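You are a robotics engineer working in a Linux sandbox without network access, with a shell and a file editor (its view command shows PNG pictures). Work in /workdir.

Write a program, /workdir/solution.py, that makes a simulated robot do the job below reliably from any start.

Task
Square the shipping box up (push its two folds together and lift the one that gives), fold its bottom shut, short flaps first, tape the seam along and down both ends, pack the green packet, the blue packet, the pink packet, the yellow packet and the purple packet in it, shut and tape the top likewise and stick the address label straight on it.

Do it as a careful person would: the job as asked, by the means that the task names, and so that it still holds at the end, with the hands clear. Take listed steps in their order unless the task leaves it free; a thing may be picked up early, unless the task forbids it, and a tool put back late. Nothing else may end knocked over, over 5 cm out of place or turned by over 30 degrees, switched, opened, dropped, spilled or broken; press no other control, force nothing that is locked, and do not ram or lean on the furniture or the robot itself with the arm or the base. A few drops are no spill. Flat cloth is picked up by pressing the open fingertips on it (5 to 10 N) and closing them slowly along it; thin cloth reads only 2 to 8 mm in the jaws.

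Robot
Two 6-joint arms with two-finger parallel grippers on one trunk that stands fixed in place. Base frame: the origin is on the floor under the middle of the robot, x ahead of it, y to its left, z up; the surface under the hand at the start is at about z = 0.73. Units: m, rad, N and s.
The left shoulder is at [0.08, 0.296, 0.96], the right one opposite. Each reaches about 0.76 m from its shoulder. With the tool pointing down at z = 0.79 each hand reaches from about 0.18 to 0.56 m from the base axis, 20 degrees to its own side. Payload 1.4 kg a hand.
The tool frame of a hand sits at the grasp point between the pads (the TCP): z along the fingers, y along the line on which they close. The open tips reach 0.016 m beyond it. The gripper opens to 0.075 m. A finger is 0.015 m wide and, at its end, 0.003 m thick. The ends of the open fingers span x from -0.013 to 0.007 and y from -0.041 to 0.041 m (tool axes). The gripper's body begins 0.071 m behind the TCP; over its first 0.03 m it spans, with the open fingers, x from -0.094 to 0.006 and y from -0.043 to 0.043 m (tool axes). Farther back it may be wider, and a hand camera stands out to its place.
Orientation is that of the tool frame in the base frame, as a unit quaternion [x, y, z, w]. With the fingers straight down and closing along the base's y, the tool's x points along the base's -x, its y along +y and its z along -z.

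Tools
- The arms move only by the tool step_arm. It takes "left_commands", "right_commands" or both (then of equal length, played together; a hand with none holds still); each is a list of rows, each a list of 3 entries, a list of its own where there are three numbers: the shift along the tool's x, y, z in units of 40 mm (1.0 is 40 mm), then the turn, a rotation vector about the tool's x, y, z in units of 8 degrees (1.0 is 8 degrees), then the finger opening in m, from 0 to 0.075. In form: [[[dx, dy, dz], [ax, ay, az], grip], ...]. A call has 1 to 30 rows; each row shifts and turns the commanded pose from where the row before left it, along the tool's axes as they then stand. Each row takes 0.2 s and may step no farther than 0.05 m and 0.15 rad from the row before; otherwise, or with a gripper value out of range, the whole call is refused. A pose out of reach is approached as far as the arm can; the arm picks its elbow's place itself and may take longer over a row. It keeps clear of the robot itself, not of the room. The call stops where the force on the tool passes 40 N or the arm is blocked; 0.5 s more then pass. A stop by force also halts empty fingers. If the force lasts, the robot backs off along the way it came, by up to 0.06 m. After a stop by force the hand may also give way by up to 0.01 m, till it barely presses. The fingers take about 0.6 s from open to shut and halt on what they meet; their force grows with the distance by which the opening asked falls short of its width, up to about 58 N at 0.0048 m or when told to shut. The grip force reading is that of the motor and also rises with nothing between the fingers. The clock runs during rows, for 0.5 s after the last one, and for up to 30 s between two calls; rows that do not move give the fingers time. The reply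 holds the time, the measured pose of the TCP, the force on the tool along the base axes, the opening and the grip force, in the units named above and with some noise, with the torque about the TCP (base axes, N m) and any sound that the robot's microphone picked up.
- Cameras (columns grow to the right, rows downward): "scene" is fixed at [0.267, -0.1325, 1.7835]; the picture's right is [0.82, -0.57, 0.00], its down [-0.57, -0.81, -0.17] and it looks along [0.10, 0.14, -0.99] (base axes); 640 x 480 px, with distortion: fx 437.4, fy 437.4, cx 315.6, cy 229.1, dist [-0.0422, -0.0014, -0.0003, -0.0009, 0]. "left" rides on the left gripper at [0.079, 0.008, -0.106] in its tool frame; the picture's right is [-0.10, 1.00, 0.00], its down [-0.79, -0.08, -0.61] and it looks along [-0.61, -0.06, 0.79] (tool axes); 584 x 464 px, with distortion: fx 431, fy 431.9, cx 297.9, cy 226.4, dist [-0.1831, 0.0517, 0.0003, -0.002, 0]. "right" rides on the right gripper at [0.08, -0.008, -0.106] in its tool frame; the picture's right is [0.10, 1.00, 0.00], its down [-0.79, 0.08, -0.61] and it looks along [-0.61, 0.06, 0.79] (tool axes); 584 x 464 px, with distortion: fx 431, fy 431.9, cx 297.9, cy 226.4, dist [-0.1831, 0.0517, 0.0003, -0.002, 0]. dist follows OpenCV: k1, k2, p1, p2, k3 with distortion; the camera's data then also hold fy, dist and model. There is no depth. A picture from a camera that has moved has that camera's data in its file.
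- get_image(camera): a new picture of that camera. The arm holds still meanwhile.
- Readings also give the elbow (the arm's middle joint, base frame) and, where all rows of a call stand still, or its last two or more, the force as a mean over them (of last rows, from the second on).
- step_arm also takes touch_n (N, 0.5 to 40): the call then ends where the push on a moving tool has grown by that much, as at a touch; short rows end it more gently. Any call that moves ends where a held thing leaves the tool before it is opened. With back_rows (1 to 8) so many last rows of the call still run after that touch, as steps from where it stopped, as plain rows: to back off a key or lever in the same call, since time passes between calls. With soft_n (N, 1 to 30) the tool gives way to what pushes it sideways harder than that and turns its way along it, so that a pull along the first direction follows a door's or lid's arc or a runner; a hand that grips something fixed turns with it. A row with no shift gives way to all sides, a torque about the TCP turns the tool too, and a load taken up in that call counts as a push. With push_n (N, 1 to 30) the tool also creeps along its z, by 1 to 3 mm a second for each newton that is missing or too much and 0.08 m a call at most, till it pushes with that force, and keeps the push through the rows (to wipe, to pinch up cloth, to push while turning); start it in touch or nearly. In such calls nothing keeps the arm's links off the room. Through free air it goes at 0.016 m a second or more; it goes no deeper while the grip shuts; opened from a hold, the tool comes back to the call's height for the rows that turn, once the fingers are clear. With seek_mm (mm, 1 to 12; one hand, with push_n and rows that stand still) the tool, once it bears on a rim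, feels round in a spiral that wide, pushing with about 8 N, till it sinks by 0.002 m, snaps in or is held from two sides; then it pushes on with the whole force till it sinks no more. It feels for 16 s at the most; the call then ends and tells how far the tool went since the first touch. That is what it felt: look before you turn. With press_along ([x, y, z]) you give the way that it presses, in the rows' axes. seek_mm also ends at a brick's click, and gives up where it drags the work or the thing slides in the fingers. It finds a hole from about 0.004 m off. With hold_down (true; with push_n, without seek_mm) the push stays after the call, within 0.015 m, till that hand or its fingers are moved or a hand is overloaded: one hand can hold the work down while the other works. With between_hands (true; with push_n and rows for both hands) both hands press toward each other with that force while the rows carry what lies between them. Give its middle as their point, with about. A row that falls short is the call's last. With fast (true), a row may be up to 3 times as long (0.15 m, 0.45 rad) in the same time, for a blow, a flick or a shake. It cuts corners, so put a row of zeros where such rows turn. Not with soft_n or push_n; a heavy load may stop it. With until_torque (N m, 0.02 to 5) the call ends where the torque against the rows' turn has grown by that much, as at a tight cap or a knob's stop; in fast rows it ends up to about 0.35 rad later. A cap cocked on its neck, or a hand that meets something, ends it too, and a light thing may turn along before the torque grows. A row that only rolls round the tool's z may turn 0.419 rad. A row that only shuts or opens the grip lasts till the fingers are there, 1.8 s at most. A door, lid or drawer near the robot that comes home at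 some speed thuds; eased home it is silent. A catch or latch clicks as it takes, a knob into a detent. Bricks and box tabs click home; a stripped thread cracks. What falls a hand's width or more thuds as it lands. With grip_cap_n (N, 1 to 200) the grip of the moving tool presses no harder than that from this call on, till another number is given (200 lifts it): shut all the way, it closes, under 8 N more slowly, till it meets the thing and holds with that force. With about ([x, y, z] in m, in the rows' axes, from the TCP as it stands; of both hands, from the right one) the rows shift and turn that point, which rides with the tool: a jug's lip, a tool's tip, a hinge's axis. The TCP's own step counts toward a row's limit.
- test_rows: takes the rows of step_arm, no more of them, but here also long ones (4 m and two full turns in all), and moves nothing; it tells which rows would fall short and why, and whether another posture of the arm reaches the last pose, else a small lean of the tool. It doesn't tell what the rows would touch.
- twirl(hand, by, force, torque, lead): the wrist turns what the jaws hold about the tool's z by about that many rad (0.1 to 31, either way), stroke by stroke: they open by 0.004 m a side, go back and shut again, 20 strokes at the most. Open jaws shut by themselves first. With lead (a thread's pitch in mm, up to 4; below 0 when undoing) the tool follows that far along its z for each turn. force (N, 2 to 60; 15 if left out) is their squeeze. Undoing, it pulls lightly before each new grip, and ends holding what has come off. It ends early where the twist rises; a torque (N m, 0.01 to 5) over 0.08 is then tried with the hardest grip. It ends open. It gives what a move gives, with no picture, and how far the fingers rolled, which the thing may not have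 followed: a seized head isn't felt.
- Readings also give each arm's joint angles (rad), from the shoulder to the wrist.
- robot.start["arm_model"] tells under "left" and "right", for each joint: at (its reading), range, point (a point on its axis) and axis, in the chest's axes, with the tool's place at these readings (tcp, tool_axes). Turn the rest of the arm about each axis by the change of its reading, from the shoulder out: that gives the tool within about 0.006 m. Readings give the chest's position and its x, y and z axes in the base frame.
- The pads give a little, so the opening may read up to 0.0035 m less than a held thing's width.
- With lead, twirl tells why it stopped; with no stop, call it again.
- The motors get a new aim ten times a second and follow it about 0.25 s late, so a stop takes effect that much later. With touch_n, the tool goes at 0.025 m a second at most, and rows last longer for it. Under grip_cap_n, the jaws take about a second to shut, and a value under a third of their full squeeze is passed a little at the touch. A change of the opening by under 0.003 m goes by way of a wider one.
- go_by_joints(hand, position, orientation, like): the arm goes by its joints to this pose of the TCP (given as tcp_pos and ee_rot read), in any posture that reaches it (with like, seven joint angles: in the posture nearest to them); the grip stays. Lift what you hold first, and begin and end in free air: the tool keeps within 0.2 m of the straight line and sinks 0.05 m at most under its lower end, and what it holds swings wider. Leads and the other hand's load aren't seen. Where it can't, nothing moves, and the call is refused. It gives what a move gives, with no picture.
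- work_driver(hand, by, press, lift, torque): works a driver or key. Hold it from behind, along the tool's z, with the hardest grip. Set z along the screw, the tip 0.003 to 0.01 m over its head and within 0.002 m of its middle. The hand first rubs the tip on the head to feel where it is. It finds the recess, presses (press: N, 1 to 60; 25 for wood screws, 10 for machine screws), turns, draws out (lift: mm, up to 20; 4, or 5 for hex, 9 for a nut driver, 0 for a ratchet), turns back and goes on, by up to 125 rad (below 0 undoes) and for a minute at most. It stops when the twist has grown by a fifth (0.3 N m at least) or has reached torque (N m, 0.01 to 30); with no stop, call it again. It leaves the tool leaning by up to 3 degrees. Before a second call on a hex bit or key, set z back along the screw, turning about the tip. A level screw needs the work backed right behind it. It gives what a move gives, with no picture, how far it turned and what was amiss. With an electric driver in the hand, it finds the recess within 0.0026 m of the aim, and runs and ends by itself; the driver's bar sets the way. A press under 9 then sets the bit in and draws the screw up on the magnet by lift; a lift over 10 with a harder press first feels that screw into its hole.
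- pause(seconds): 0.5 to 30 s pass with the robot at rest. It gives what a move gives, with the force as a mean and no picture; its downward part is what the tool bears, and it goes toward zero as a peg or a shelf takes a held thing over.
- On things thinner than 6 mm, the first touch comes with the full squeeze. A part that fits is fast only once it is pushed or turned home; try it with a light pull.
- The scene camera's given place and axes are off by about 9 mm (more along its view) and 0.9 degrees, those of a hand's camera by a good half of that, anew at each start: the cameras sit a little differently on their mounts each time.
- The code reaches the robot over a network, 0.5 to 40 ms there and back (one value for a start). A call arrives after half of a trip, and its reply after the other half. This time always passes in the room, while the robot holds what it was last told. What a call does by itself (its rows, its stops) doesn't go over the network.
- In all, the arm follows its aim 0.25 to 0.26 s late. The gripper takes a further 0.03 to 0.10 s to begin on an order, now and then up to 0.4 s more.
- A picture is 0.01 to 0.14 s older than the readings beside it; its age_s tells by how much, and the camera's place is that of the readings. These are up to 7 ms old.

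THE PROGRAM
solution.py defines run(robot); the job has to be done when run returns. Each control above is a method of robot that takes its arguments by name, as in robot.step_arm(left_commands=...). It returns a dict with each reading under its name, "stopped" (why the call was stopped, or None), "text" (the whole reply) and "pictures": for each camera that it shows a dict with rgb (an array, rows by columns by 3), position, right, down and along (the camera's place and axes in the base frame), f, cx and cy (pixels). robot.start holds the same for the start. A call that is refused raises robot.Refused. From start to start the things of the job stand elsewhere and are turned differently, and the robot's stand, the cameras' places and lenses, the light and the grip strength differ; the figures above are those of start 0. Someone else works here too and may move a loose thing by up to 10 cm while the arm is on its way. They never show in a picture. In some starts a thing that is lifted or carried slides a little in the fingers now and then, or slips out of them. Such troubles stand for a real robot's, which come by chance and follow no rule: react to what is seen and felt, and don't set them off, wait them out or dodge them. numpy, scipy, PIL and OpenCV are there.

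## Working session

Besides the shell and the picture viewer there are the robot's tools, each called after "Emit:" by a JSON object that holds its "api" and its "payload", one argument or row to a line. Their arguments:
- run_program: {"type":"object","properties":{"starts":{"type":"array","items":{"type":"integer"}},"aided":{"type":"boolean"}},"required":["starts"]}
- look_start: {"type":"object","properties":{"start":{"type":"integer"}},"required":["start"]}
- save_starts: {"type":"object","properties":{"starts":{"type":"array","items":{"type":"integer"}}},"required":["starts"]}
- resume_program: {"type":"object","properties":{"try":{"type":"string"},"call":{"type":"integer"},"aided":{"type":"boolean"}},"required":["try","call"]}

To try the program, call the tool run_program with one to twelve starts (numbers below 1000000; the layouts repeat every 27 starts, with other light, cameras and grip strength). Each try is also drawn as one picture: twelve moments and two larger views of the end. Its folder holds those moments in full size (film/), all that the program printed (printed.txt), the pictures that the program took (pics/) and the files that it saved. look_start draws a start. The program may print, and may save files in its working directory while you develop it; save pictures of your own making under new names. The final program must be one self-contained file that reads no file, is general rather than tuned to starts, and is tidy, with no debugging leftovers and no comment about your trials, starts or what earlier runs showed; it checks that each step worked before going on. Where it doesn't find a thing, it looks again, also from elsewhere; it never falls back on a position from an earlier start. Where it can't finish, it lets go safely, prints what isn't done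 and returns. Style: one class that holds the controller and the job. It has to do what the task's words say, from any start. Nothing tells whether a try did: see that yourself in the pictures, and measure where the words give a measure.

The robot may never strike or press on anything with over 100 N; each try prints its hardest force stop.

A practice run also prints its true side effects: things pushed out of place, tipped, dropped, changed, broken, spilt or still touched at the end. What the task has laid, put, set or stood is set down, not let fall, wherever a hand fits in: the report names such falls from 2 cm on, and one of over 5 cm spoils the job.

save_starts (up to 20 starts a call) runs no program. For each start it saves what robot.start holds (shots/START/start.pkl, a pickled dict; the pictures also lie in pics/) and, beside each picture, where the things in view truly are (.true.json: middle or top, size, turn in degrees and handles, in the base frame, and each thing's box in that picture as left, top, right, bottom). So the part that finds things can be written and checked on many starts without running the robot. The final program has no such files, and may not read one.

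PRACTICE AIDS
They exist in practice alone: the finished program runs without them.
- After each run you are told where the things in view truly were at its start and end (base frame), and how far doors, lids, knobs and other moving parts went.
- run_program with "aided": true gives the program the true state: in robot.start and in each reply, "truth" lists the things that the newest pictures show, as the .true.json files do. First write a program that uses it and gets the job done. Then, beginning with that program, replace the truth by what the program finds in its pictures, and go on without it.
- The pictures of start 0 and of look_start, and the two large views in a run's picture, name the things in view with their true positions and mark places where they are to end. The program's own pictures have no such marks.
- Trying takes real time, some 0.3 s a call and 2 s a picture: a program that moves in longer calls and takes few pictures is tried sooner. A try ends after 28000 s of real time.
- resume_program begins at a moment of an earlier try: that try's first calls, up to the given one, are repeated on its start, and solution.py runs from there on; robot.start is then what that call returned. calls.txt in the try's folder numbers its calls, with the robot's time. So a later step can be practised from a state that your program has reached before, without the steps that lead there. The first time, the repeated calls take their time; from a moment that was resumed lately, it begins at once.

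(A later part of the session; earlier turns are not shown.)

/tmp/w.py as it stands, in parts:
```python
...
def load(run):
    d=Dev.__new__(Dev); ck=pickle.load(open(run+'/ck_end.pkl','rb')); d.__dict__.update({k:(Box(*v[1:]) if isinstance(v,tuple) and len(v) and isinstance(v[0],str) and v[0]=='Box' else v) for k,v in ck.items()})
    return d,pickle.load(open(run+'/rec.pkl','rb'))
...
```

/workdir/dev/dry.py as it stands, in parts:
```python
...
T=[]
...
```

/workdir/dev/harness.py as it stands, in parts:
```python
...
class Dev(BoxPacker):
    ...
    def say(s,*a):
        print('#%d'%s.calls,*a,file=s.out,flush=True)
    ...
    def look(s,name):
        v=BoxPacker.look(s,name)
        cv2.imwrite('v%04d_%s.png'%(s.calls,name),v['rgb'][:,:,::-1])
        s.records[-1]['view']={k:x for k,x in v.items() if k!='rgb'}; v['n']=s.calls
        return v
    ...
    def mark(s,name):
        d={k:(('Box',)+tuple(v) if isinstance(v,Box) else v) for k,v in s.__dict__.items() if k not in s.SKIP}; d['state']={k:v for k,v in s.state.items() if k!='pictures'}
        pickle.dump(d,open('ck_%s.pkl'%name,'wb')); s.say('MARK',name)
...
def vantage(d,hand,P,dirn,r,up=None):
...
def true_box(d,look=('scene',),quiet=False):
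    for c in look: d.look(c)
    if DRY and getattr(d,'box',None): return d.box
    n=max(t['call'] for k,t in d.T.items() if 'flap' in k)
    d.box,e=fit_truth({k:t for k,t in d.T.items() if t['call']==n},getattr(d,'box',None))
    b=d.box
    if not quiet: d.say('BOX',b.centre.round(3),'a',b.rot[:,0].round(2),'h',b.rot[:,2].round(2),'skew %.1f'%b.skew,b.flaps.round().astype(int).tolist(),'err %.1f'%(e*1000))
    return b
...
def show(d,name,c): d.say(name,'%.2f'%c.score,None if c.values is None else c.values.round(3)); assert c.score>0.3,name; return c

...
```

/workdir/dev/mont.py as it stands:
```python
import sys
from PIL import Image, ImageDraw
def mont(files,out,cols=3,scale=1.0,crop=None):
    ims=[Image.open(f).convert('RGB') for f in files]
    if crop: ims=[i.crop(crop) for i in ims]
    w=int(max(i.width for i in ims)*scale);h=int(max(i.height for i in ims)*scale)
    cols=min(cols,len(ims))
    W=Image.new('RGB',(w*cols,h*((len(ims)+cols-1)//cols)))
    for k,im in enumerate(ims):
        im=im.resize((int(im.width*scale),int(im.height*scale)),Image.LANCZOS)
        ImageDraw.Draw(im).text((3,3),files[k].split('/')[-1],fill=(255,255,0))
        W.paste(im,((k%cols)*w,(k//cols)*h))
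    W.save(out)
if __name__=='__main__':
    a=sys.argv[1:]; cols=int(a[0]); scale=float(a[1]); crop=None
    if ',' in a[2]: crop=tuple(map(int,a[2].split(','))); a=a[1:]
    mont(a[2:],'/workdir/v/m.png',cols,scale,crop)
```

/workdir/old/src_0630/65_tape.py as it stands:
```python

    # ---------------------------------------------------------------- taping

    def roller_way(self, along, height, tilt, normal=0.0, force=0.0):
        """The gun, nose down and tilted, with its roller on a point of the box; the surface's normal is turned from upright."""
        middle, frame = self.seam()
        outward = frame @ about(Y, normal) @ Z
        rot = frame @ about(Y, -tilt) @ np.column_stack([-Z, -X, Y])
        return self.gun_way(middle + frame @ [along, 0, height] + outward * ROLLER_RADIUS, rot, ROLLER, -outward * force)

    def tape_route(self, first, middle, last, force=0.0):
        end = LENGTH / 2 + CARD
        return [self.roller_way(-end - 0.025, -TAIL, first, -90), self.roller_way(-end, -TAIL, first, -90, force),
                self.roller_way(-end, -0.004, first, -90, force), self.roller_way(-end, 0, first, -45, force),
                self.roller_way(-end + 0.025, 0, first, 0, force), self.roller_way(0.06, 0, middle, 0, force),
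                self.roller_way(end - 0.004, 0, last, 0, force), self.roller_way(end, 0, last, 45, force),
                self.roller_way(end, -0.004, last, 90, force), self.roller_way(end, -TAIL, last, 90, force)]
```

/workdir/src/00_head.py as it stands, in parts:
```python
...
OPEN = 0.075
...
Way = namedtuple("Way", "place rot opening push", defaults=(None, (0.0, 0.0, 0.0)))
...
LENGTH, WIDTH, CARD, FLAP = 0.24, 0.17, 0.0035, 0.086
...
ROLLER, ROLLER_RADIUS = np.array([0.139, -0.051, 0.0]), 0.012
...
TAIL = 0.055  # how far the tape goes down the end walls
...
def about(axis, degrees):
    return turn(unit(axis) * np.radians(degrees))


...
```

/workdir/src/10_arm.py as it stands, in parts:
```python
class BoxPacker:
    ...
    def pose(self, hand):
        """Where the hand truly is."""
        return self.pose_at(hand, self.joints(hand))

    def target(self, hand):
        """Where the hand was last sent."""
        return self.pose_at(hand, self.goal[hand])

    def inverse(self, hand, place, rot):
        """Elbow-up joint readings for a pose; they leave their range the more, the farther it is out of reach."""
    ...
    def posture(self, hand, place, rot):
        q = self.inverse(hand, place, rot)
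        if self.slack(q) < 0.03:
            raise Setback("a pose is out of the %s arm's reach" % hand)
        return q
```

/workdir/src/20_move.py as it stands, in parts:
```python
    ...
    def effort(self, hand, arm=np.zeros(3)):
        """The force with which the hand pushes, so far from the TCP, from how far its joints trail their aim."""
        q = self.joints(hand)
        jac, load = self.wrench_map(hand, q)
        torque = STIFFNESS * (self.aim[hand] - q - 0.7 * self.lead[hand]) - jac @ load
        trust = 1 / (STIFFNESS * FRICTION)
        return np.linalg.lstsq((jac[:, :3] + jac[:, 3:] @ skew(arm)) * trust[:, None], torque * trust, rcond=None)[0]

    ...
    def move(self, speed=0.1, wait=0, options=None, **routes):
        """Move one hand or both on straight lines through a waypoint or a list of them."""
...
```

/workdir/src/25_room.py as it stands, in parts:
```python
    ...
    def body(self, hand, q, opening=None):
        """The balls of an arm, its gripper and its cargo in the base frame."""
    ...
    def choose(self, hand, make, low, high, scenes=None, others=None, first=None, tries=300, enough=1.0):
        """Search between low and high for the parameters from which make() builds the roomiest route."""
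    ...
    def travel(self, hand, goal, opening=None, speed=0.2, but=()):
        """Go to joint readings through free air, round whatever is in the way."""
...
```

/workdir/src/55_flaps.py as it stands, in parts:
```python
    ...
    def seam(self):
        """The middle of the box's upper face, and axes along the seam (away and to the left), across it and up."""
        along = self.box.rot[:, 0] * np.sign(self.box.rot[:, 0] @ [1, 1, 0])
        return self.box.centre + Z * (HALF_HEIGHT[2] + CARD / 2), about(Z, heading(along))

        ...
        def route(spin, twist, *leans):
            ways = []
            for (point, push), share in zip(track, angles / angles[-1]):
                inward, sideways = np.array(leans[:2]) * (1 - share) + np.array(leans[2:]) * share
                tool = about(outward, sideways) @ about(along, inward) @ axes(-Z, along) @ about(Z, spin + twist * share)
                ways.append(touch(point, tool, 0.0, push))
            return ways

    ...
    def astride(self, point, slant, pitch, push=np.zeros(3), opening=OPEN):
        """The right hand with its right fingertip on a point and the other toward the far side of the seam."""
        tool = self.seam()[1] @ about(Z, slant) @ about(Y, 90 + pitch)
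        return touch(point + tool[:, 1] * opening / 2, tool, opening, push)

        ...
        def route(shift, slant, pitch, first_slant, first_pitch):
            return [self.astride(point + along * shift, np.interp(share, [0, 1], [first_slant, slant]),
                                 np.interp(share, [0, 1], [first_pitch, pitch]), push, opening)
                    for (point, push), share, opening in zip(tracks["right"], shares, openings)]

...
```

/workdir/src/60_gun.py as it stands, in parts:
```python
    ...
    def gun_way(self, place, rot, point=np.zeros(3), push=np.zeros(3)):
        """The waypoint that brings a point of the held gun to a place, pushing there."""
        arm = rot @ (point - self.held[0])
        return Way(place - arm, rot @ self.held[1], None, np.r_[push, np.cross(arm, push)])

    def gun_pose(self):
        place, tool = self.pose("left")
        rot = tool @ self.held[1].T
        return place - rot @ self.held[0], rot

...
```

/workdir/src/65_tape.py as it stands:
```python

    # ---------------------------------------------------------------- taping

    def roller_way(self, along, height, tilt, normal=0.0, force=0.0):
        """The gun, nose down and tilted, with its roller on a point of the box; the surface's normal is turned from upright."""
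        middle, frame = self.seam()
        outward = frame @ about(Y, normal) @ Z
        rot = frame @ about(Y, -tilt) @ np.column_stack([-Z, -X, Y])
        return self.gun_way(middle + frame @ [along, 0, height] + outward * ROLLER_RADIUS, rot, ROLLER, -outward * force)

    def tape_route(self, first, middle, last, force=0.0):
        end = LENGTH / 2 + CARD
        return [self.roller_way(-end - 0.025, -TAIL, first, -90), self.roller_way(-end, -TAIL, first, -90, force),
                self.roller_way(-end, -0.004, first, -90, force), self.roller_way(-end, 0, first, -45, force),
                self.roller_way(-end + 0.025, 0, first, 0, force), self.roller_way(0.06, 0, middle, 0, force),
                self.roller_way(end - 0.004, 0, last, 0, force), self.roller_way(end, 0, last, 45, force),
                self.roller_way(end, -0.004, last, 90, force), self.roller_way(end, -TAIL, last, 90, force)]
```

```bash
cd /workdir && python3 - <<'E'
s=open('src/65_tape.py').read()
s=s.replace('''normal=0.0, force=0.0):
        """The gun, nose down and tilted, with its roller on a point of the box; the surface's normal is turned from upright."""
        middle, frame = self.seam()
        outward = frame @ about(Y, normal) @ Z
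''','''normal=0.0, force=0.0, pull=0.0):
        """The gun, nose down and tilted, with its roller on a point of the box; the surface's normal is turned from upright."""
        middle, frame = self.seam()
        onward, _, outward = (frame @ about(Y, normal)).T
''').replace("rot, ROLLER, -outward * force)","rot, ROLLER, onward * pull - outward * force)")
open('src/65_tape.py','w').write(s)
E
cat > dev/e16.py <<'E'
def where(d):
    c,G=d.gun_pose(); m,F=d.seam(); true_box(d,()); p=F.T@(c+G@ROLLER-m); g=d.T['red tape gun']
    d.say('   roller',(p*1000).round(1),'force',(F.T@d.effort('left',c+G@ROLLER-d.pose('left')[0])).round(1),'slip',(G.T@(g['centre']-c)*1000).round(1) if 0 else ((g['centre']-c)@G*1000).round(1))
    return p
def main(d):
    b=true_box(d,('scene','left')); assert b.flaps[0,2:].min()>80
    E=LENGTH/2+CARD; W=d.roller_way; T=1.3
    d.move(0.025,left=[W(-E,-TAIL,0,-90),W(-E,-TAIL,0,-90,3)],wait=1); where(d)
    d.move(0.04,left=W(-E,-0.003,0,-90,3,T)); where(d)
    d.move(0.03,left=[W(-E,0,0,-55,3,T+0.3),W(-E,0,0,-20,3,T+1),W(-E+0.03,0,0,0,3,T+1)]); p=where(d); d.look('left')
    assert DRY or p[0]>-0.115
    d.move(0.04,left=W(-0.06,0,0,0,4,T)); where(d)
    m,F=d.seam()
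    others=np.vstack([d.body('left',d.inverse('left',*W(a,h,t,n)[:2])) for a,h,t,n in ((-0.06,0,0,0),(0,0,-10,0),(0.06,0,-25,0),(E,0,-45,0),(E,-TAIL,-45,90))])
    c=show(d,'hold',d.choose('right',lambda s,*a:[d.astride(m+F@[s,-0.062,0.03],*a,opening=0.0),d.astride(m+F@[s,-0.062,0.002],*a,-Z*12,opening=0.0)],[-0.04,40,30],[0.03,110,70],others=[others]*2))
    p,R=d.target('right'); d.move(0.08,right=[Way(p,R),Way(p+Z*0.02,R),c.route[0],c.route[1]]); where(d); d.look('right')
    d.move(0.05,left=W(0,0,-10,0,4,T)); where(d); d.look('right')
    d.move(0.05,left=[W(0.06,0,-25,0,4,T),W(0.085,0,-48,0,4,T)]); p=where(d); d.look('right'); d.look('scene'); d.mark('far')
    T+=(0.085-p[0])/0.013; d.say('T',T)
    d.move(0.03,left=[W(E,0,-48,0,3,T),W(E+0.008,0,-48,30,2,T)]); where(d)
    d.move(0.03,left=[W(E+0.008,0,-48,60,2,T),W(E,-0.012,-48,90,3,T)]); where(d); d.look('right')
    d.move(0.03,left=W(E,-TAIL,-48,90,3,T)); where(d); d.look('scene'); d.look('left'); d.mark('down')
    for a in (-38,-28,-18):
        d.move(0.03,left=W(E,-TAIL,a,90,2,T)); where(d)
        if 'snap' in d.state['text']: break
    d.move(0.03,left=W(E+0.04,-TAIL,a,90,0)); where(d); d.look('left'); d.look('scene')
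    d.move(0.08,left=W(E+0.04,0.06,a,90,0)); where(d)
    d.move(0.06,right=[c.route[1]._replace(push=np.zeros(3)),c.route[0]])
    d.travel('left',d.posture('left',*d.gun_way(d.gun[0]+Z*0.15,d.gun[1])[:2])); true_box(d)
    m,F=d.seam()
    for P,dirn in ((m+F[:,0]*0.12,[-0.7,1,-0.8]),(m-F[:,0]*0.1,[0.7,0.6,-0.8])):
        v=vantage(d,'right',P,F@np.array(dirn),0.28)
        if v: d.travel('right',d.posture('right',*v),OPEN); d.look('right')
E
python3 dev/mk.py dev/e16.py runs/040_start9/ck_gun.pkl && time python3 dev/dry.py 9 resume && grep -v '|' /tmp/dry/log.txt | cut -c1-200 | grep -v roller | tail -20
```

```text
resume at call 77
Traceback (most recent call last):
  File "solution.py", line 1109, in run
    try: main(d)
         ~~~~^^^
  File "solution.py", line 1196, in main
    d.move(0.025,left=[W(-E,-TAIL,0,-90),W(-E,-TAIL,0,-90,3)],wait=1); where(d)
                                                                       ~~~~~^^^
  File "solution.py", line 1190, in where
    c,G=d.gun_pose(); m,F=d.seam(); true_box(d,()); p=F.T@(c+G@ROLLER-m); g=d.T['red tape gun']
                                                                            ~~~^^^^^^^^^^^^^^^^
KeyError: 'red tape gun'

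dry: 2 s, 80 calls
#80 Traceback (most recent call last):
  File "solution.py", line 1109, in run
    try: main(d)
         ~~~~^^^
  File "solution.py", line 1196, in main
    d.move(0.025,left=[W(-E,-TAIL,0,-90),W(-E,-TAIL,0,-90,3)],wait=1); where(d)
                                                                       ~~~~~^^^
  File "solution.py", line 1190, in where
    c,G=d.gun_pose(); m,F=d.seam(); true_box(d,()); p=F.T@(c+G@ROLLER-m); g=d.T['red tape gun']
                                                                            ~~~^^^^^^^^^^^^^^^^
KeyError: 'red tape gun'

#80 MARK end
real	0m0.477s
user	0m0.587s
sys	0m0.047s
```

```bash
cd /workdir && sed -i "s/g=d.T\['red tape gun'\]/g=d.T.get('red tape gun',dict(centre=c))/" dev/e16.py && python3 dev/mk.py dev/e16.py runs/040_start9/ck_gun.pkl && time python3 dev/dry.py 9 resume && grep -v '|' /tmp/dry/log.txt | cut -c1-200 | grep -v roller | tail -20
```

```text
resume at call 77
dry: 48 s, 109 calls
#84 hold 1.00 [ 0.025 63.412 30.171]
#91 MARK far
#91 T 1.3084714861113693
#97 MARK down
#109 MARK end
real	0m2.237s
user	0m2.173s
sys	0m0.256s
```

Emit:
{"api": "resume_program", "payload": {
  "try": "runs/040_start9",
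  "call": 77,
  "aided": true
}}

```text
start 9: the program ran to its end; ended at 207 s after 24 calls; force stops 0; side effects: parcel back bottom is still touched; tape gun is still touched; picture: runs/041_start9/film.png
truly, at the start (base frame, m): shipping box middle [0.415, 0.185, 0.732], turned -90.0 degrees; green packet middle [0.61, 0.27, 0.746], turned -87.0 degrees; shipping box inside top [0.37, 0.185, 0.818], turned -90.0 degrees; blue packet middle [0.61, 0.15, 0.745], turned -92.0 degrees; pink packet middle [0.654, 0.033, 0.742], turned -7.0 degrees; yellow packet middle [0.651, -0.132, 0.744], turned -78.0 degrees; purple packet middle [0.391, -0.2, 0.742], turned 75.0 degrees; address label middle [0.48, -0.2, 0.805], turned -90.0 degrees; shipping box back bottom flap middle [0.321, 0.015, 0.742], turned to 0.0 degrees (shut 90.0, open 0.0); shipping box back wall middle [0.415, 0.015, 0.742], turned to 178.0 degrees (shut 90.0, open 0.0); shipping box left bottom flap middle [0.325, 0.22, 0.739], turned to 0.0 degrees (shut 90.0, open 0.0); shipping box back top flap middle [0.509, 0.015, 0.742], turned to 0.0 degrees (shut 90.0, open 0.0); label feeder middle [0.506, -0.2, 0.767], turned -90.0 degrees; shipping box front bottom flap middle [0.321, 0.185, 0.732], turned to 0.0 degrees (shut 90.0, open 0.0); shipping box left wall middle [0.415, 0.22, 0.739], turned to 2.0 degrees (shut 90.0, open 0.0); shipping box left top flap middle [0.505, 0.22, 0.739], turned to 0.0 degrees (shut 90.0, open 0.0)
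truly, at the end (base frame, m): shipping box middle [0.356, 0.145, 0.866], turned -156.0 degrees; green packet middle [0.61, 0.27, 0.746], turned -87.0 degrees; shipping box inside top [0.391, 0.066, 0.911], turned -156.0 degrees; blue packet middle [0.61, 0.15, 0.745], turned -92.0 degrees; pink packet middle [0.654, 0.033, 0.742], turned -7.0 degrees; yellow packet middle [0.651, -0.132, 0.744], turned -78.0 degrees; purple packet middle [0.391, -0.2, 0.742], turned 75.0 degrees; address label middle [0.48, -0.2, 0.805], turned -90.0 degrees; shipping box back bottom flap middle [0.409, 0.026, 0.917], turned to 90.3 degrees (shut 90.0, open 0.0); shipping box back wall middle [0.426, -0.014, 0.866], turned to 90.0 degrees (shut 90.0, open 0.0); red tape gun middle [0.596, 0.153, 1.01], turned -156.0 degrees; shipping box left bottom flap middle [0.463, 0.097, 0.913], turned to 90.5 degrees (shut 90.0, open 0.0); shipping box front bottom flap middle [0.374, 0.106, 0.917], turned to 90.2 degrees (shut 90.0, open 0.0); shipping box right bottom flap middle [0.319, 0.034, 0.912], turned to 91.3 degrees (shut 90.0, open 0.0); shipping box left wall middle [0.503, 0.115, 0.866], turned to 90.0 degrees (shut 90.0, open 0.0); shipping box right wall middle [0.28, 0.017, 0.866], turned to 90.0 degrees (shut 90.0, open 0.0)
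truly, parts that move: shipping box back bottom flap turns from 90 (shut) to 0 (open) degrees: 0 at the start, -1.4 to 90.3 on the way, 90.3 at the end; shipping box back wall turns from 90 (shut) to 0 (open) degrees: 178 at the start, 89.5 to 178 on the way, 90 at the end; shipping box left bottom flap turns from 90 (shut) to 0 (open) degrees: 0 at the start, 0 to 90.6 on the way, 90.5 at the end; shipping box back top flap turns from 90 (shut) to 0 (open) degrees: 0 at the start, -0.7 to 1.5 on the way, -0.5 at the end; shipping box front bottom flap turns from 90 (shut) to 0 (open) degrees: 0 at the start, -1.3 to 90.3 on the way, 90.2 at the end; shipping box left wall turns from 90 (shut) to 0 (open) degrees: 2 at the start, 2 to 90.5 on the way, 90 at the end; shipping box left top flap turns from 90 (shut) to 0 (open) degrees: 0 at the start, 0 to 0 on the way, 0 at the end; shipping box right bottom flap turns from 90 (shut) to 0 (open) degrees: 91.4 at the start, 91.3 to 91.4 on the way, 91.3 at the end
Traceback (most recent call last):
  File "solution.py", line 1109, in run
    try: main(d)
         ~~~~^^^
  File "solution.py", line 1215, in main
    d.move(0.08,left=W(E+0.04,0.06,a,90,0)); where(d)
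    ~~~~~~^^^^^^^^^^^^^^^^^^^^^^^^^^^^^^^^^
  File "solution.py", line 330, in move
    tracks[hand] += [(self.posture(hand, a.place + (b.place - a.place) * share, a.rot @ turn(twist * share)),
                      ~~~~~~~~~~~~^^^^^^^^^^^^^^^^^^^^^^^^^^^^^^^^^^^^^^^^^^^^^^^^^^^^^^^^^^^^^^^^^^^^^^^^^^
  File "solution.py", line 224, in posture
    raise Setback("a pose is out of the %s arm's reach" % hand)
<run_path>.Setback: a pose is out of the left arm's reach
```

```bash
cd /workdir && grep -v BOX runs/041_start9/log.txt | cut -c1-200 | head -42; R=runs/041_start9; ls $R/v*; python3 dev/mont.py 3 0.9 $R/v0089_right.png $R/v0091_right.png $R/v0092_scene.png $R/v0095_right.png  $R/v0097_scene.png $R/v0*_scene.png 2>&1 | tail -1
```

```text
#80 177.7 |l [ 0.243 -0.007  1.06 ] e[ 2.8  2.4 -1. ] 1.0d F[ 4.6 -1.8 -0.8] g22.0/60  
#80    roller [-129.2    1.1  -55.5] force [2.5 0.2 0.1] slip [-2.9  4.3 -1. ]
#81 179.7 |l [ 0.253 -0.005  1.134] e[13.6  4.5 20.9] 6.8d F[ 1.   0.1 -1. ] g22.0/60  
#81    roller [-104.8  -14.2   21.2] force [0.  2.1 1. ] slip [-3.7  3.2 -0.8]
#82 182.2 |l [0.289 0.011 1.126] e[11.2  3.9 -2.6] 4.0d F[-1.8  3.  -1.7] g22.0/60  heard: rip
#82    roller [-70.9   0.6  11.6] force [-0.2  1.1 -1.4] slip [-3.2  2.  -0.7]
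#84 183.8 |l [0.316 0.024 1.126] e[ 6.7  3.  -2. ] 2.1d F[ 0.5 -0.6 -4.3] g22.0/59  heard: rip
#84    roller [-46.5  -0.1  11.2] force [ 0.   1.1 -2.8] slip [-4.2  2.1 -1. ]
#84 hold 0.99 [ 0.025 64.166 30.   ]
#85 189.2 |r [0.439 0.006 0.928] e[ 0.5 -1.3  0.4] 0.5d F[  0.6   1.3 -13.1] g0.0/46  
#85    roller [-45.7   0.1  11.4] force [ 0.   1.  -2.8] slip [-3.9  1.8 -1.1]
#87 191.7 |l [0.403 0.062 1.131] e[ 6.8  3.  -0.3] 3.0d F[-0.1  0.5 -3.8] g22.0/60  
#87    roller [16.9 -2.  11.8] force [ 0.   1.  -2.9] slip [-2.1  2.3 -1.1]
#89 196.9 |l [0.592 0.146 1.093] e[5.1 3.6 5.7] 4.0d F[ 1.9 -0.1 -3.6] g22.0/60  heard: snap, rip
#89    roller [101.5  -3.1   9.8] force [-0.3 -0.2 -4.7] slip [-2.4  2.6 -2.7]
#91 MARK far
#91 T 0.03006853254395736
#92 199.6 |l [0.634 0.162 1.085] e[-0.3 -1.6 -0.8] 1.5d F[-1.3  0.3 -2.1] g22.0/60  heard: rip
#92    roller [140.5  -1.2   6.5] force [-1.1  0.3 -1. ] slip [-0.9  1.1 -2.5]
#93 201.3 |l [0.626 0.159 1.081] e[-6.4 -3.9 17.3] 1.6d F[-3.5 -0.5 -4.7] g22.0/60  
#93    roller [127.   -0.6   6.1] force [-3.5  0.1 -3.2] slip [-3.  -1.2  0.4]
#95 203.5 |l [0.629 0.165 1.074] e[-3.6  2.6 53.2] 2.8d F[ -3.3  -2.  -12.3] g22.0/60  
#95    roller [127.6  -2.3   2.5] force [ -6.4  -0.1 -13.3] slip [-5.3  1.8  1.7]
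#97 MARK down
#98 205.3 |l [0.608 0.151 1.037] e[ 1.2  1.5 -3.4] 0.4d F[-3.8 -0.8 -3.5] g22.0/60  heard: snap
#98    roller [137.5  -0.4 -58.7] force [-2.8  0.3 -2.4] slip [-2.8 -1.7  0.1]
#99 207.3 |l [0.644 0.167 1.045] e[0.5 0.7 5.1] 1.7d F[-0.8  0.2 -2. ] g22.0/60  
#99    roller [181.   -1.3 -52.6] force [-0.7  0.5 -1.6] slip [-1.6  1.2 -2.7]
#101 Traceback (most recent call last):
  File "solution.py", line 1109, in run
    try: main(d)
         ~~~~^^^
  File "solution.py", line 1215, in main
    d.move(0.08,left=W(E+0.04,0.06,a,90,0)); where(d)
    ~~~~~~^^^^^^^^^^^^^^^^^^^^^^^^^^^^^^^^^
  File "solution.py", line 330, in move
    tracks[hand] += [(self.posture(hand, a.place + (b.place - a.place) * share, a.rot @ turn(twist * share)),
                      ~~~~~~~~~~~~^^^^^^^^^^^^^^^^^^^^^^^^^^^^^^^^^^^^^^^^^^^^^^^^^^^^^^^^^^^^^^^^^^^^^^^^^^
  File "solution.py", line 224, in posture
    raise Setback("a pose is out of the %s arm's reach" % hand)
<run_path>.Setback: a pose is out of the left arm's reach

runs/041_start9/v0078_scene.png
runs/041_start9/v0079_left.png
runs/041_start9/v0083_left.png
runs/041_start9/v0086_right.png
runs/041_start9/v0088_right.png
runs/041_start9/v0090_right.png
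runs/041_start9/v0091_scene.png
runs/041_start9/v0094_right.png
runs/041_start9/v0096_scene.png
runs/041_start9/v0097_left.png
runs/041_start9/v0100_left.png
runs/041_start9/v0101_scene.png
FileNotFoundError: [Errno 2] No such file or directory: 'runs/041_start9/v0089_right.png'
```

```bash
cd /workdir && R=runs/041_start9; python3 dev/mont.py 3 0.9 $R/v0086_right.png $R/v0088_right.png $R/v0090_right.png $R/v0091_scene.png $R/v0096_scene.png $R/v0101_scene.png 2>&1 | tail -1; python3 - <<'E'
import pickle
for r in pickle.load(open('/workdir/runs/041_start9/rec.pkl','rb')):
    if r['n'] in (89,98): print(r['reply']['text']); print(r['reply'].keys())
E
```

```text
clock: 196.9
left_tcp_pos: [0.5918, 0.1412, 1.0967]
left_ee_rot: [0.17, 0.714, -0.568, 0.373]
left_ft_force: [-4.4, -0.8, -0.4]
left_moment: [-0.09, 0.25, 0.06]
left_finger_gap: 0.022
left_finger_force: 59.6
left_joint angles: [-0.01, 0.654, 0.0, 1.204, -0.059, 0.346, 0.543]
left_elbow: [0.2393, 0.3019, 1.1686]
right_tcp_pos: [0.4403, 0.0077, 0.9262]
right_ee_rot: [-0.6, 0.624, 0.352, 0.355]
right_ft_force: [-1.0, -0.8, 13.8]
right_moment: [0.05, -0.02, -0.04]
right_finger_gap: 0.0
right_finger_force: 45.9
right_joint angles: [0.456, 0.471, 0.0, 1.705, 0.293, 0.695, -0.75]
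right_elbow: [0.1837, -0.2397, 1.1929]
left joints allow a turn about the tool's z of: [2.618, -1.571]
chest position: [-0.0001, -0.0001, 0.96]
chest axes: [[1.0, 0.0, 0.0002], [0.0, 1.0, 0.0], [-0.0002, 0.0, 1.0]]
heard: snap, rip
dict_keys(['stopped', 'text', 'clock', 'left_tcp_pos', 'left_ee_rot', 'left_ft_force', 'left_moment', 'left_finger_gap', 'left_finger_force', 'left_joint angles', 'left_elbow', 'right_tcp_pos', 'right_ee_rot', 'right_ft_force', 'right_moment', 'right_finger_gap', 'right_finger_force', 'right_joint angles', 'right_elbow', "left joints allow a turn about the tool's z of", 'chest position', 'chest axes', 'heard', 'truth'])
clock: 205.3
left_tcp_pos: [0.608, 0.1457, 1.0397]
left_ee_rot: [0.21, 0.712, -0.539, 0.399]
left_ft_force: [13.4, 1.8, -3.9]
left_moment: [0.08, -0.46, -0.08]
left_finger_gap: 0.022
left_finger_force: 59.8
left_joint angles: [-0.014, 0.74, 0.0, 1.239, -0.11, 0.351, 0.365]
left_elbow: [0.2573, 0.3032, 1.1554]
right_tcp_pos: [0.4398, 0.008, 0.9263]
right_ee_rot: [-0.601, 0.623, 0.355, 0.355]
right_ft_force: [-0.4, 1.5, 11.9]
right_moment: [0.06, 0.01, -0.03]
right_finger_gap: 0.0
right_finger_force: 46.1
right_joint angles: [0.456, 0.471, 0.0, 1.705, 0.29, 0.688, -0.75]
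right_elbow: [0.1877, -0.2399, 1.1961]
left joints allow a turn about the tool's z of: [2.443, -1.571]
chest position: [-0.0001, -0.0001, 0.96]
chest axes: [[1.0, 0.0, 0.0001], [0.0, 1.0, 0.0], [-0.0001, 0.0, 1.0]]
heard: snap
dict_keys(['stopped', 'text', 'clock', 'left_tcp_pos', 'left_ee_rot', 'left_ft_force', 'left_moment', 'left_finger_gap', 'left_finger_force', 'left_joint angles', 'left_elbow', 'right_tcp_pos', 'right_ee_rot', 'right_ft_force', 'right_moment', 'right_finger_gap', 'right_finger_force', 'right_joint angles', 'right_elbow', "left joints allow a turn about the tool's z of", 'chest position', 'chest axes', 'heard', 'truth'])
```

View /workdir/v/m.png

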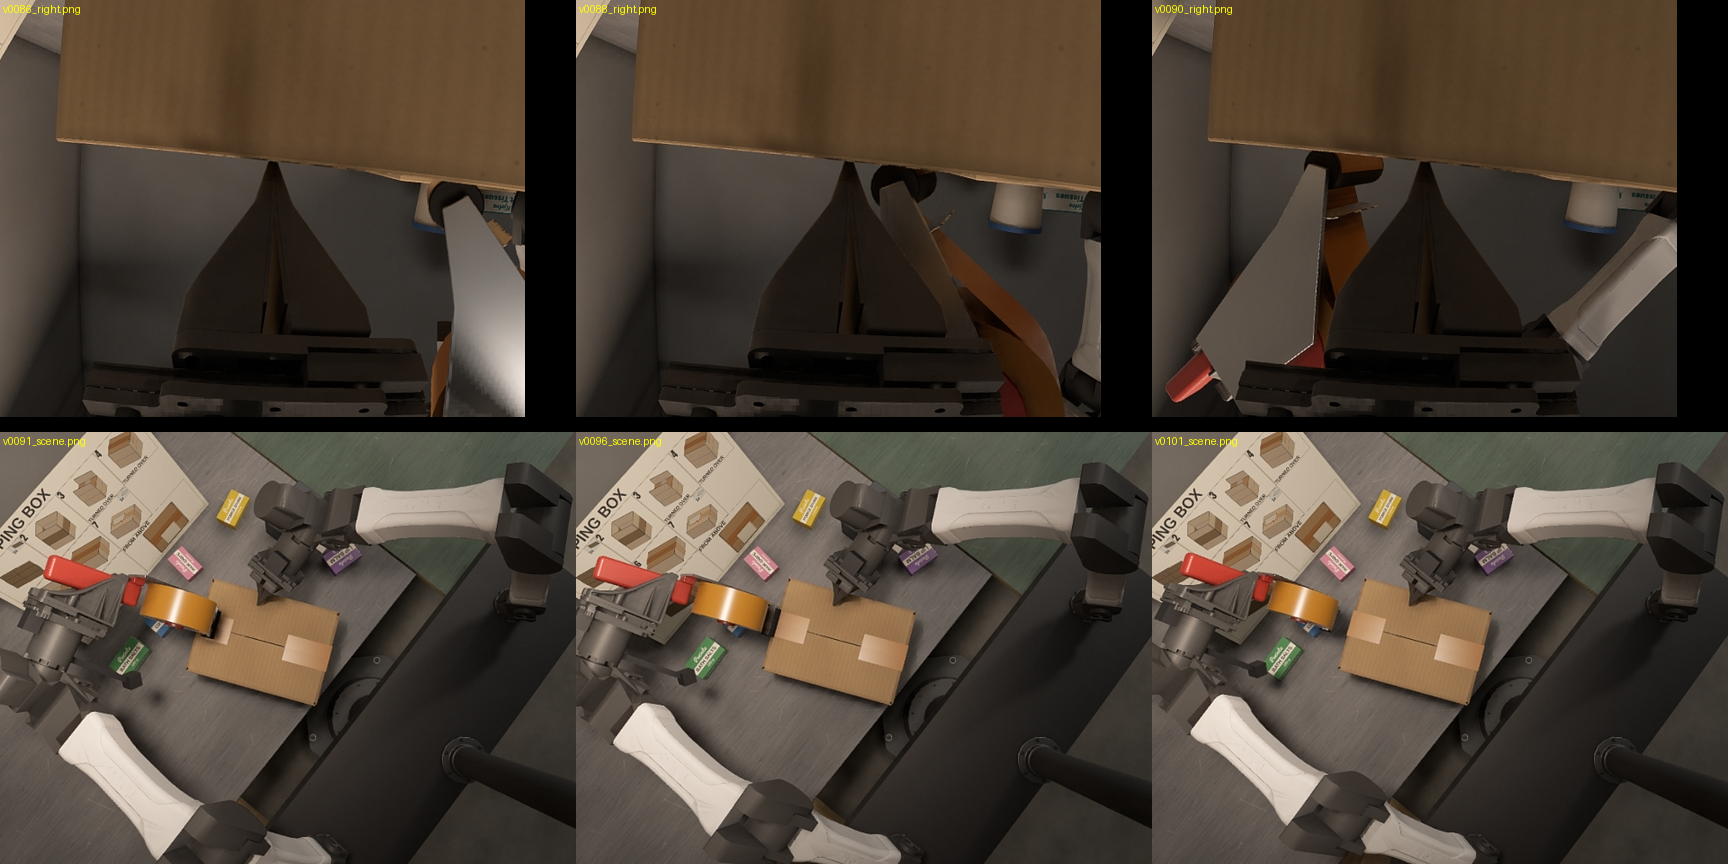

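```bash
cd /workdir
cat > dev/e16.py <<'E'
def where(d):
    c,G=d.gun_pose(); m,F=d.seam(); true_box(d,(),True); p=F.T@(c+G@ROLLER-m); g=d.T.get('red tape gun',dict(centre=c))
    d.say('   roller',(p*1000).round(1),'force',(F.T@d.effort('left',c+G@ROLLER-d.pose('left')[0])).round(1),'tilt %.0f'%np.degrees(np.arcsin(G[:,0]@F[:,0])),'slip',((g['centre']-c)@G*1000).round(1))
    return p
def main(d):
    b=true_box(d,('scene','left')); assert b.flaps[0,2:].min()>80
    E=LENGTH/2+CARD; W=d.roller_way; A=-52; N=6; S=4.7
    d.move(0.03,left=[W(-E,-TAIL,0,-90),W(-E,-TAIL,0,-90,S)],wait=1); where(d)
    d.move(0.04,left=W(-E,-0.010,0,-90,S)); where(d)
    d.move(0.04,left=W(-E,0.008,0,-90,2.5)); p=where(d)
    assert DRY or p[0]>-0.125
    d.move(0.05,left=W(-E+0.03,0,0,0,N)); where(d)
    d.move(0.05,left=W(-0.06,0,0,0,N)); where(d)
    m,F=d.seam()
    others=np.vstack([d.body('left',d.inverse('left',*W(a,h,t,n)[:2])) for a,h,t,n in ((-0.06,0,0,0),(0,0,-10,0),(0.06,0,-25,0),(E,0,A,0),(E,-TAIL,A,90))])
    c=show(d,'hold',d.choose('right',lambda s,*a:[d.astride(m+F@[s,-0.062,0.03],*a,opening=0.0),d.astride(m+F@[s,-0.062,0.002],*a,-Z*12,opening=0.0)],[-0.04,40,30],[0.03,110,70],others=[others]*2))
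    p,R=d.target('right'); d.move(0.12,right=[Way(p,R),Way(p+Z*0.02,R),c.route[0],c.route[1]]); where(d)
    d.move(0.05,left=W(0,0,-10,0,N)); where(d)
    d.move(0.05,left=[W(0.06,0,-25,0,N),W(0.085,0,A,0,N)]); p=where(d); d.mark('far')
    lead=p[0]-0.085
    d.move(0.04,left=[W(E-lead,0,A,0,N),W(E+0.015-lead,0,A,0,4.5)]); p=where(d)
    assert DRY or p[2]<0.003
    d.move(0.04,left=[W(E,-0.02,A,90,0),W(E,-0.02,A,90,S)]); where(d)
    d.move(0.04,left=W(E,-TAIL,A,90,S)); where(d); d.look('scene'); d.mark('down')
    for a in (-42,-32,-22):
        d.move(0.04,left=W(E,-TAIL,a,90,2)); where(d)
        if 'snap' in d.state['text']: break
    d.move(0.05,left=W(E+0.03,-TAIL,a,90,0)); where(d)
    d.move(0.08,left=W(E+0.025,0.02,a,90,0)); where(d)
    d.move(0.08,left=W(0.05,0.05,-10,0,0)); where(d)
    d.move(0.1,right=[c.route[1]._replace(push=np.zeros(3)),c.route[0]])
    d.travel('left',d.posture('left',*d.gun_way(d.gun[0]+Z*0.15,d.gun[1])[:2])); true_box(d)
    m,F=d.seam()
    for P,dirn in ((m+F[:,0]*0.12,[-0.7,1,-0.8]),(m-F[:,0]*0.1,[0.7,0.6,-0.8])):
        v=vantage(d,'right',P,F@np.array(dirn),0.28)
        if v: d.travel('right',d.posture('right',*v),OPEN); d.look('right')
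E
python3 dev/mk.py dev/e16.py runs/040_start9/ck_gun.pkl && time python3 dev/dry.py 9 resume && grep -v '|' /tmp/dry/log.txt | cut -c1-200 | grep -v roller | tail -20
```

```text
resume at call 77
dry: 47 s, 102 calls
#84 hold 1.00 [ 0.025 63.412 30.171]
#87 MARK far
#91 MARK down
#102 MARK end
real	0m3.473s
user	0m3.244s
sys	0m0.308s
```

Emit:
{"api": "resume_program", "payload": {
  "try": "runs/040_start9",
  "call": 77,
  "aided": true
}}

```text
start 9: the program ran to its end; ended at 224 s after 24 calls; force stops 0; side effects: tape gun is still touched; picture: runs/042_start9/film.png
truly, at the start (base frame, m): shipping box middle [0.415, 0.185, 0.732], turned -90.0 degrees; green packet middle [0.61, 0.27, 0.746], turned -87.0 degrees; shipping box inside top [0.37, 0.185, 0.818], turned -90.0 degrees; blue packet middle [0.61, 0.15, 0.745], turned -92.0 degrees; pink packet middle [0.654, 0.033, 0.742], turned -7.0 degrees; yellow packet middle [0.651, -0.132, 0.744], turned -78.0 degrees; purple packet middle [0.391, -0.2, 0.742], turned 75.0 degrees; address label middle [0.48, -0.2, 0.805], turned -90.0 degrees; shipping box back bottom flap middle [0.321, 0.015, 0.742], turned to 0.0 degrees (shut 90.0, open 0.0); shipping box back wall middle [0.415, 0.015, 0.742], turned to 178.0 degrees (shut 90.0, open 0.0); shipping box left bottom flap middle [0.325, 0.22, 0.739], turned to 0.0 degrees (shut 90.0, open 0.0); shipping box back top flap middle [0.509, 0.015, 0.742], turned to 0.0 degrees (shut 90.0, open 0.0); label feeder middle [0.506, -0.2, 0.767], turned -90.0 degrees; shipping box front bottom flap middle [0.321, 0.185, 0.732], turned to 0.0 degrees (shut 90.0, open 0.0); shipping box left wall middle [0.415, 0.22, 0.739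], turned to 2.0 degrees (shut 90.0, open 0.0); shipping box left top flap middle [0.505, 0.22, 0.739], turned to 0.0 degrees (shut 90.0, open 0.0)
truly, at the end (base frame, m): shipping box middle [0.356, 0.146, 0.866], turned -156.0 degrees; green packet middle [0.61, 0.27, 0.746], turned -87.0 degrees; shipping box inside top [0.391, 0.067, 0.911], turned -156.0 degrees; blue packet middle [0.61, 0.15, 0.745], turned -92.0 degrees; pink packet middle [0.654, 0.033, 0.742], turned -7.0 degrees; yellow packet middle [0.651, -0.132, 0.744], turned -78.0 degrees; purple packet middle [0.391, -0.2, 0.742], turned 75.0 degrees; address label middle [0.48, -0.2, 0.805], turned -90.0 degrees; red tape gun middle [0.477, 0.632, 0.908], turned -30.0 degrees; shipping box right bottom flap middle [0.319, 0.035, 0.912], turned to 91.3 degrees (shut 90.0, open 0.0); shipping box right wall middle [0.279, 0.018, 0.866], turned to 90.0 degrees (shut 90.0, open 0.0); shipping box back bottom flap middle [0.408, 0.027, 0.917], turned to 90.3 degrees (shut 90.0, open 0.0); shipping box back wall middle [0.426, -0.013, 0.866], turned to 90.0 degrees (shut 90.0, open 0.0); shipping box front bottom flap middle [0.373, 0.107, 0.917], turned to 90.3 degrees (shut 90.0, open 0.0); shipping box right top flap middle [0.279, 0.018, 0.777], turned to -0.0 degrees (shut 90.0, open 0.0); shipping box left bottom flap middle [0.463, 0.098, 0.913], turned to 90.8 degrees (shut 90.0, open 0.0)
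truly, parts that move: shipping box back bottom flap turns from 90 (shut) to 0 (open) degrees: 0 at the start, 0 to 90.3 on the way, 90.3 at the end; shipping box back wall turns from 90 (shut) to 0 (open) degrees: 178 at the start, 90 to 178 on the way, 90 at the end; shipping box left bottom flap turns from 90 (shut) to 0 (open) degrees: 0 at the start, 0 to 90.9 on the way, 90.8 at the end; shipping box back top flap turns from 90 (shut) to 0 (open) degrees: 0 at the start, 0 to 0 on the way, 0 at the end; shipping box front bottom flap turns from 90 (shut) to 0 (open) degrees: 0 at the start, 0 to 90.3 on the way, 90.3 at the end; shipping box left wall turns from 90 (shut) to 0 (open) degrees: 2 at the start, 2 to 90 on the way, 90 at the end; shipping box left top flap turns from 90 (shut) to 0 (open) degrees: 0 at the start, 0 to 0 on the way, 0 at the end; shipping box right bottom flap turns from 90 (shut) to 0 (open) degrees: 91.3 at the start, 91.3 to 91.3 on the way, 91.3 at the end
```

```bash
cd /workdir && R=$(ls -d runs/*start9 | tail -1) && cut -c1-200 $R/log.txt | head -52; python3 dev/mont.py 2 1.1 $(ls $R/v*png | tail -4)
```

```text
#79 BOX [0.391 0.067 0.866] a [0.92 0.4  0.  ] h [ 0.  0. -1.] skew 90.0 [[91, 91, 90, 90], [0, 0, 0, 0]] err 0.5
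#80 177.7 |l [ 0.244 -0.007  1.059] e[ 4.   2.6 -2. ] 1.4d F[ 6.3 -0.6 -0.5] g21.8/60  
#80    roller [-127.1    1.4  -56.3] force [3.8 0.8 0.7] tilt 1 slip [-2.   5.7 -0.7]
#81 179.4 |l [ 0.243 -0.007  1.106] e[3.5 2.6 0.2] 1.5d F[ 5.5  1.1 -0.2] g21.8/60  heard: rip
#81    roller [-127.2   -0.3   -9.1] force [3.7 1.7 1.4] tilt 1 slip [-2.9  5.4 -0.5]
#82 180.6 |l [ 0.25  -0.005  1.133] e[10.6  4.1  9.2] 4.7d F[ 0.8  0.2 -1.4] g21.8/60  
#82    roller [-112.    -7.3   19.5] force [0.1 2.  0.7] tilt 4 slip [-2.8  3.3 -0.8]
#83 182.1 |l [0.276 0.006 1.127] e[-2.  -1.7 -1.6] 0.8d F[-0.6  1.7 -5.9] g21.8/60  heard: rip
#83    roller [-97.   -1.5  10.2] force [ 0.1  1.5 -4.7] tilt -0 slip [-4.1  2.6 -0.5]
#84 183.4 |l [0.306 0.019 1.127] e[-3.  -1.8 -1.3] 1.3d F[ 0.3  0.7 -6.5] g21.8/60  heard: rip
#84    roller [-67.2  -1.5  10. ] force [ 0.7  0.8 -5.9] tilt -1 slip [-4.4  2.8 -1. ]
#84 hold 0.99 [ 0.025 64.166 30.   ]
#85 188.0 |r [0.44  0.006 0.928] e[ 1.6 -1.2  0.1] 0.8d F[ -0.    0.7 -13.2] g0.2/46  
#85    roller [-66.7  -1.5  10.2] force [ 0.6  0.9 -5.8] tilt -1 slip [-4.5  2.1 -1.4]
#86 190.5 |l [0.394 0.058 1.129] e[-2.1 -0.8 -2.1] 1.2d F[ 0.7 -0.1 -6.2] g21.8/60  heard: rip, rip
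#86    roller [-6.   0.3  9.9] force [ 0.4  0.4 -6.2] tilt -11 slip [-4.1  2.2 -1.4]
#87 195.9 |l [0.595 0.147 1.077] e[-1.1 -0.2 -1.6] 1.0d F[ 2.6 -0.2 -3.3] g21.8/60  heard: rip, rip, rip, rip
#87    roller [86.3  0.6  8.2] force [ 0.1 -0.1 -4.9] tilt -51 slip [-2.   2.7 -2.2]
#87 MARK far
#88 197.9 |l [0.652 0.171 1.061] e[  8.    3.  -17.4] 4.8d F[ 0.  -0.2 -1.9] g21.8/60  heard: rip
#88    roller [158.5  -1.9 -16.2] force [-0.8 -0.8 -0.7] tilt -47 slip [-0.   1.2 -2.2]
#89 200.0 |l [0.641 0.165 1.044] e[-1.6 -2.1 -2.2] 0.8d F[-6.4 -1.1 -1.8] g21.8/60  heard: rip
#89    roller [133.8   0.2 -22.8] force [-4.2 -0.2  1. ] tilt -52 slip [-3.2 -2.3  0.7]
#90 201.6 |l [0.641 0.165 1.012] e[-1.2 -2.2  0.3] 0.7d F[-6.8 -1.  -3.4] g21.8/60  heard: rip
#90    roller [133.6  -0.8 -54.8] force [-4.9  0.3 -0.7] tilt -52 slip [-3.9 -1.1  1.1]
#91 MARK down
#92 203.4 |l [0.617 0.156 1.03 ] e[-0.2 -0.9 -2.6] 0.3d F[-3.2 -0.5 -2.1] g21.8/60  
#92    roller [134.8  -0.6 -57.5] force [-2.2  0.1 -0.7] tilt -42 slip [-3.6 -1.5  0.3]
#93 204.9 |l [0.589 0.145 1.052] e[0.9 1.5 3. ] 1.0d F[-3.2 -1.1 -2.3] g21.8/60  heard: snap
#93    roller [139.7  -0.2 -53.2] force [-2.4 -0.7 -1. ] tilt -31 slip [-2.6 -1.8 -0.6]
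#94 206.0 |l [0.615 0.156 1.053] e[-0.7  1.1  4.5] 1.8d F[-0.6  0.  -1.2] g21.8/60  
#94    roller [170.6  -0.1 -52.8] force [-0.6  0.2 -0.6] tilt -30 slip [-2.2  1.1 -3.3]
#95 207.6 |l [0.611 0.153 1.127] e[-0.3 -0.7  3.1] 1.6d F[-1.3  0.4 -2.7] g21.8/60  
#95    roller [164.7  -2.5  21.1] force [-0.9  1.  -2.1] tilt -31 slip [-2.6 -0.8  0.3]
#96 210.7 |l [0.443 0.08  1.186] e[1.1 1.1 5.3] 1.4d F[-0.1 -0.6 -1. ] g21.8/60  
#96    roller [55.6 -1.8 67.2] force [-0.2 -0.5 -1.3] tilt -9 slip [-2.1  0.4 -0.2]
#97 212.9 |r [0.439 0.006 0.956] e[ 0.3 -0.8  0.4] 0.9d F[ 0.8  1.  -1. ] g0.2/46  
#98 220.2 |l [0.418 0.643 0.899] e[-1.8  0.7 -0.2] 0.3d F[-0.1 -0.3 -0.3] g21.8/60  
#99 BOX [0.391 0.067 0.866] a [0.92 0.4  0.  ] h [ 0.  0. -1.] skew 90.0 [[91, 91, 90, 90], [0, 0, 0, 0]] err 0.5
#100 224.1 |r [ 0.258 -0.07   1.007] e[ 1.4 -1.4 -0.4] 0.4d F[-4.  -1.2  2.1] g74.9/0  
#101 MARK end
```

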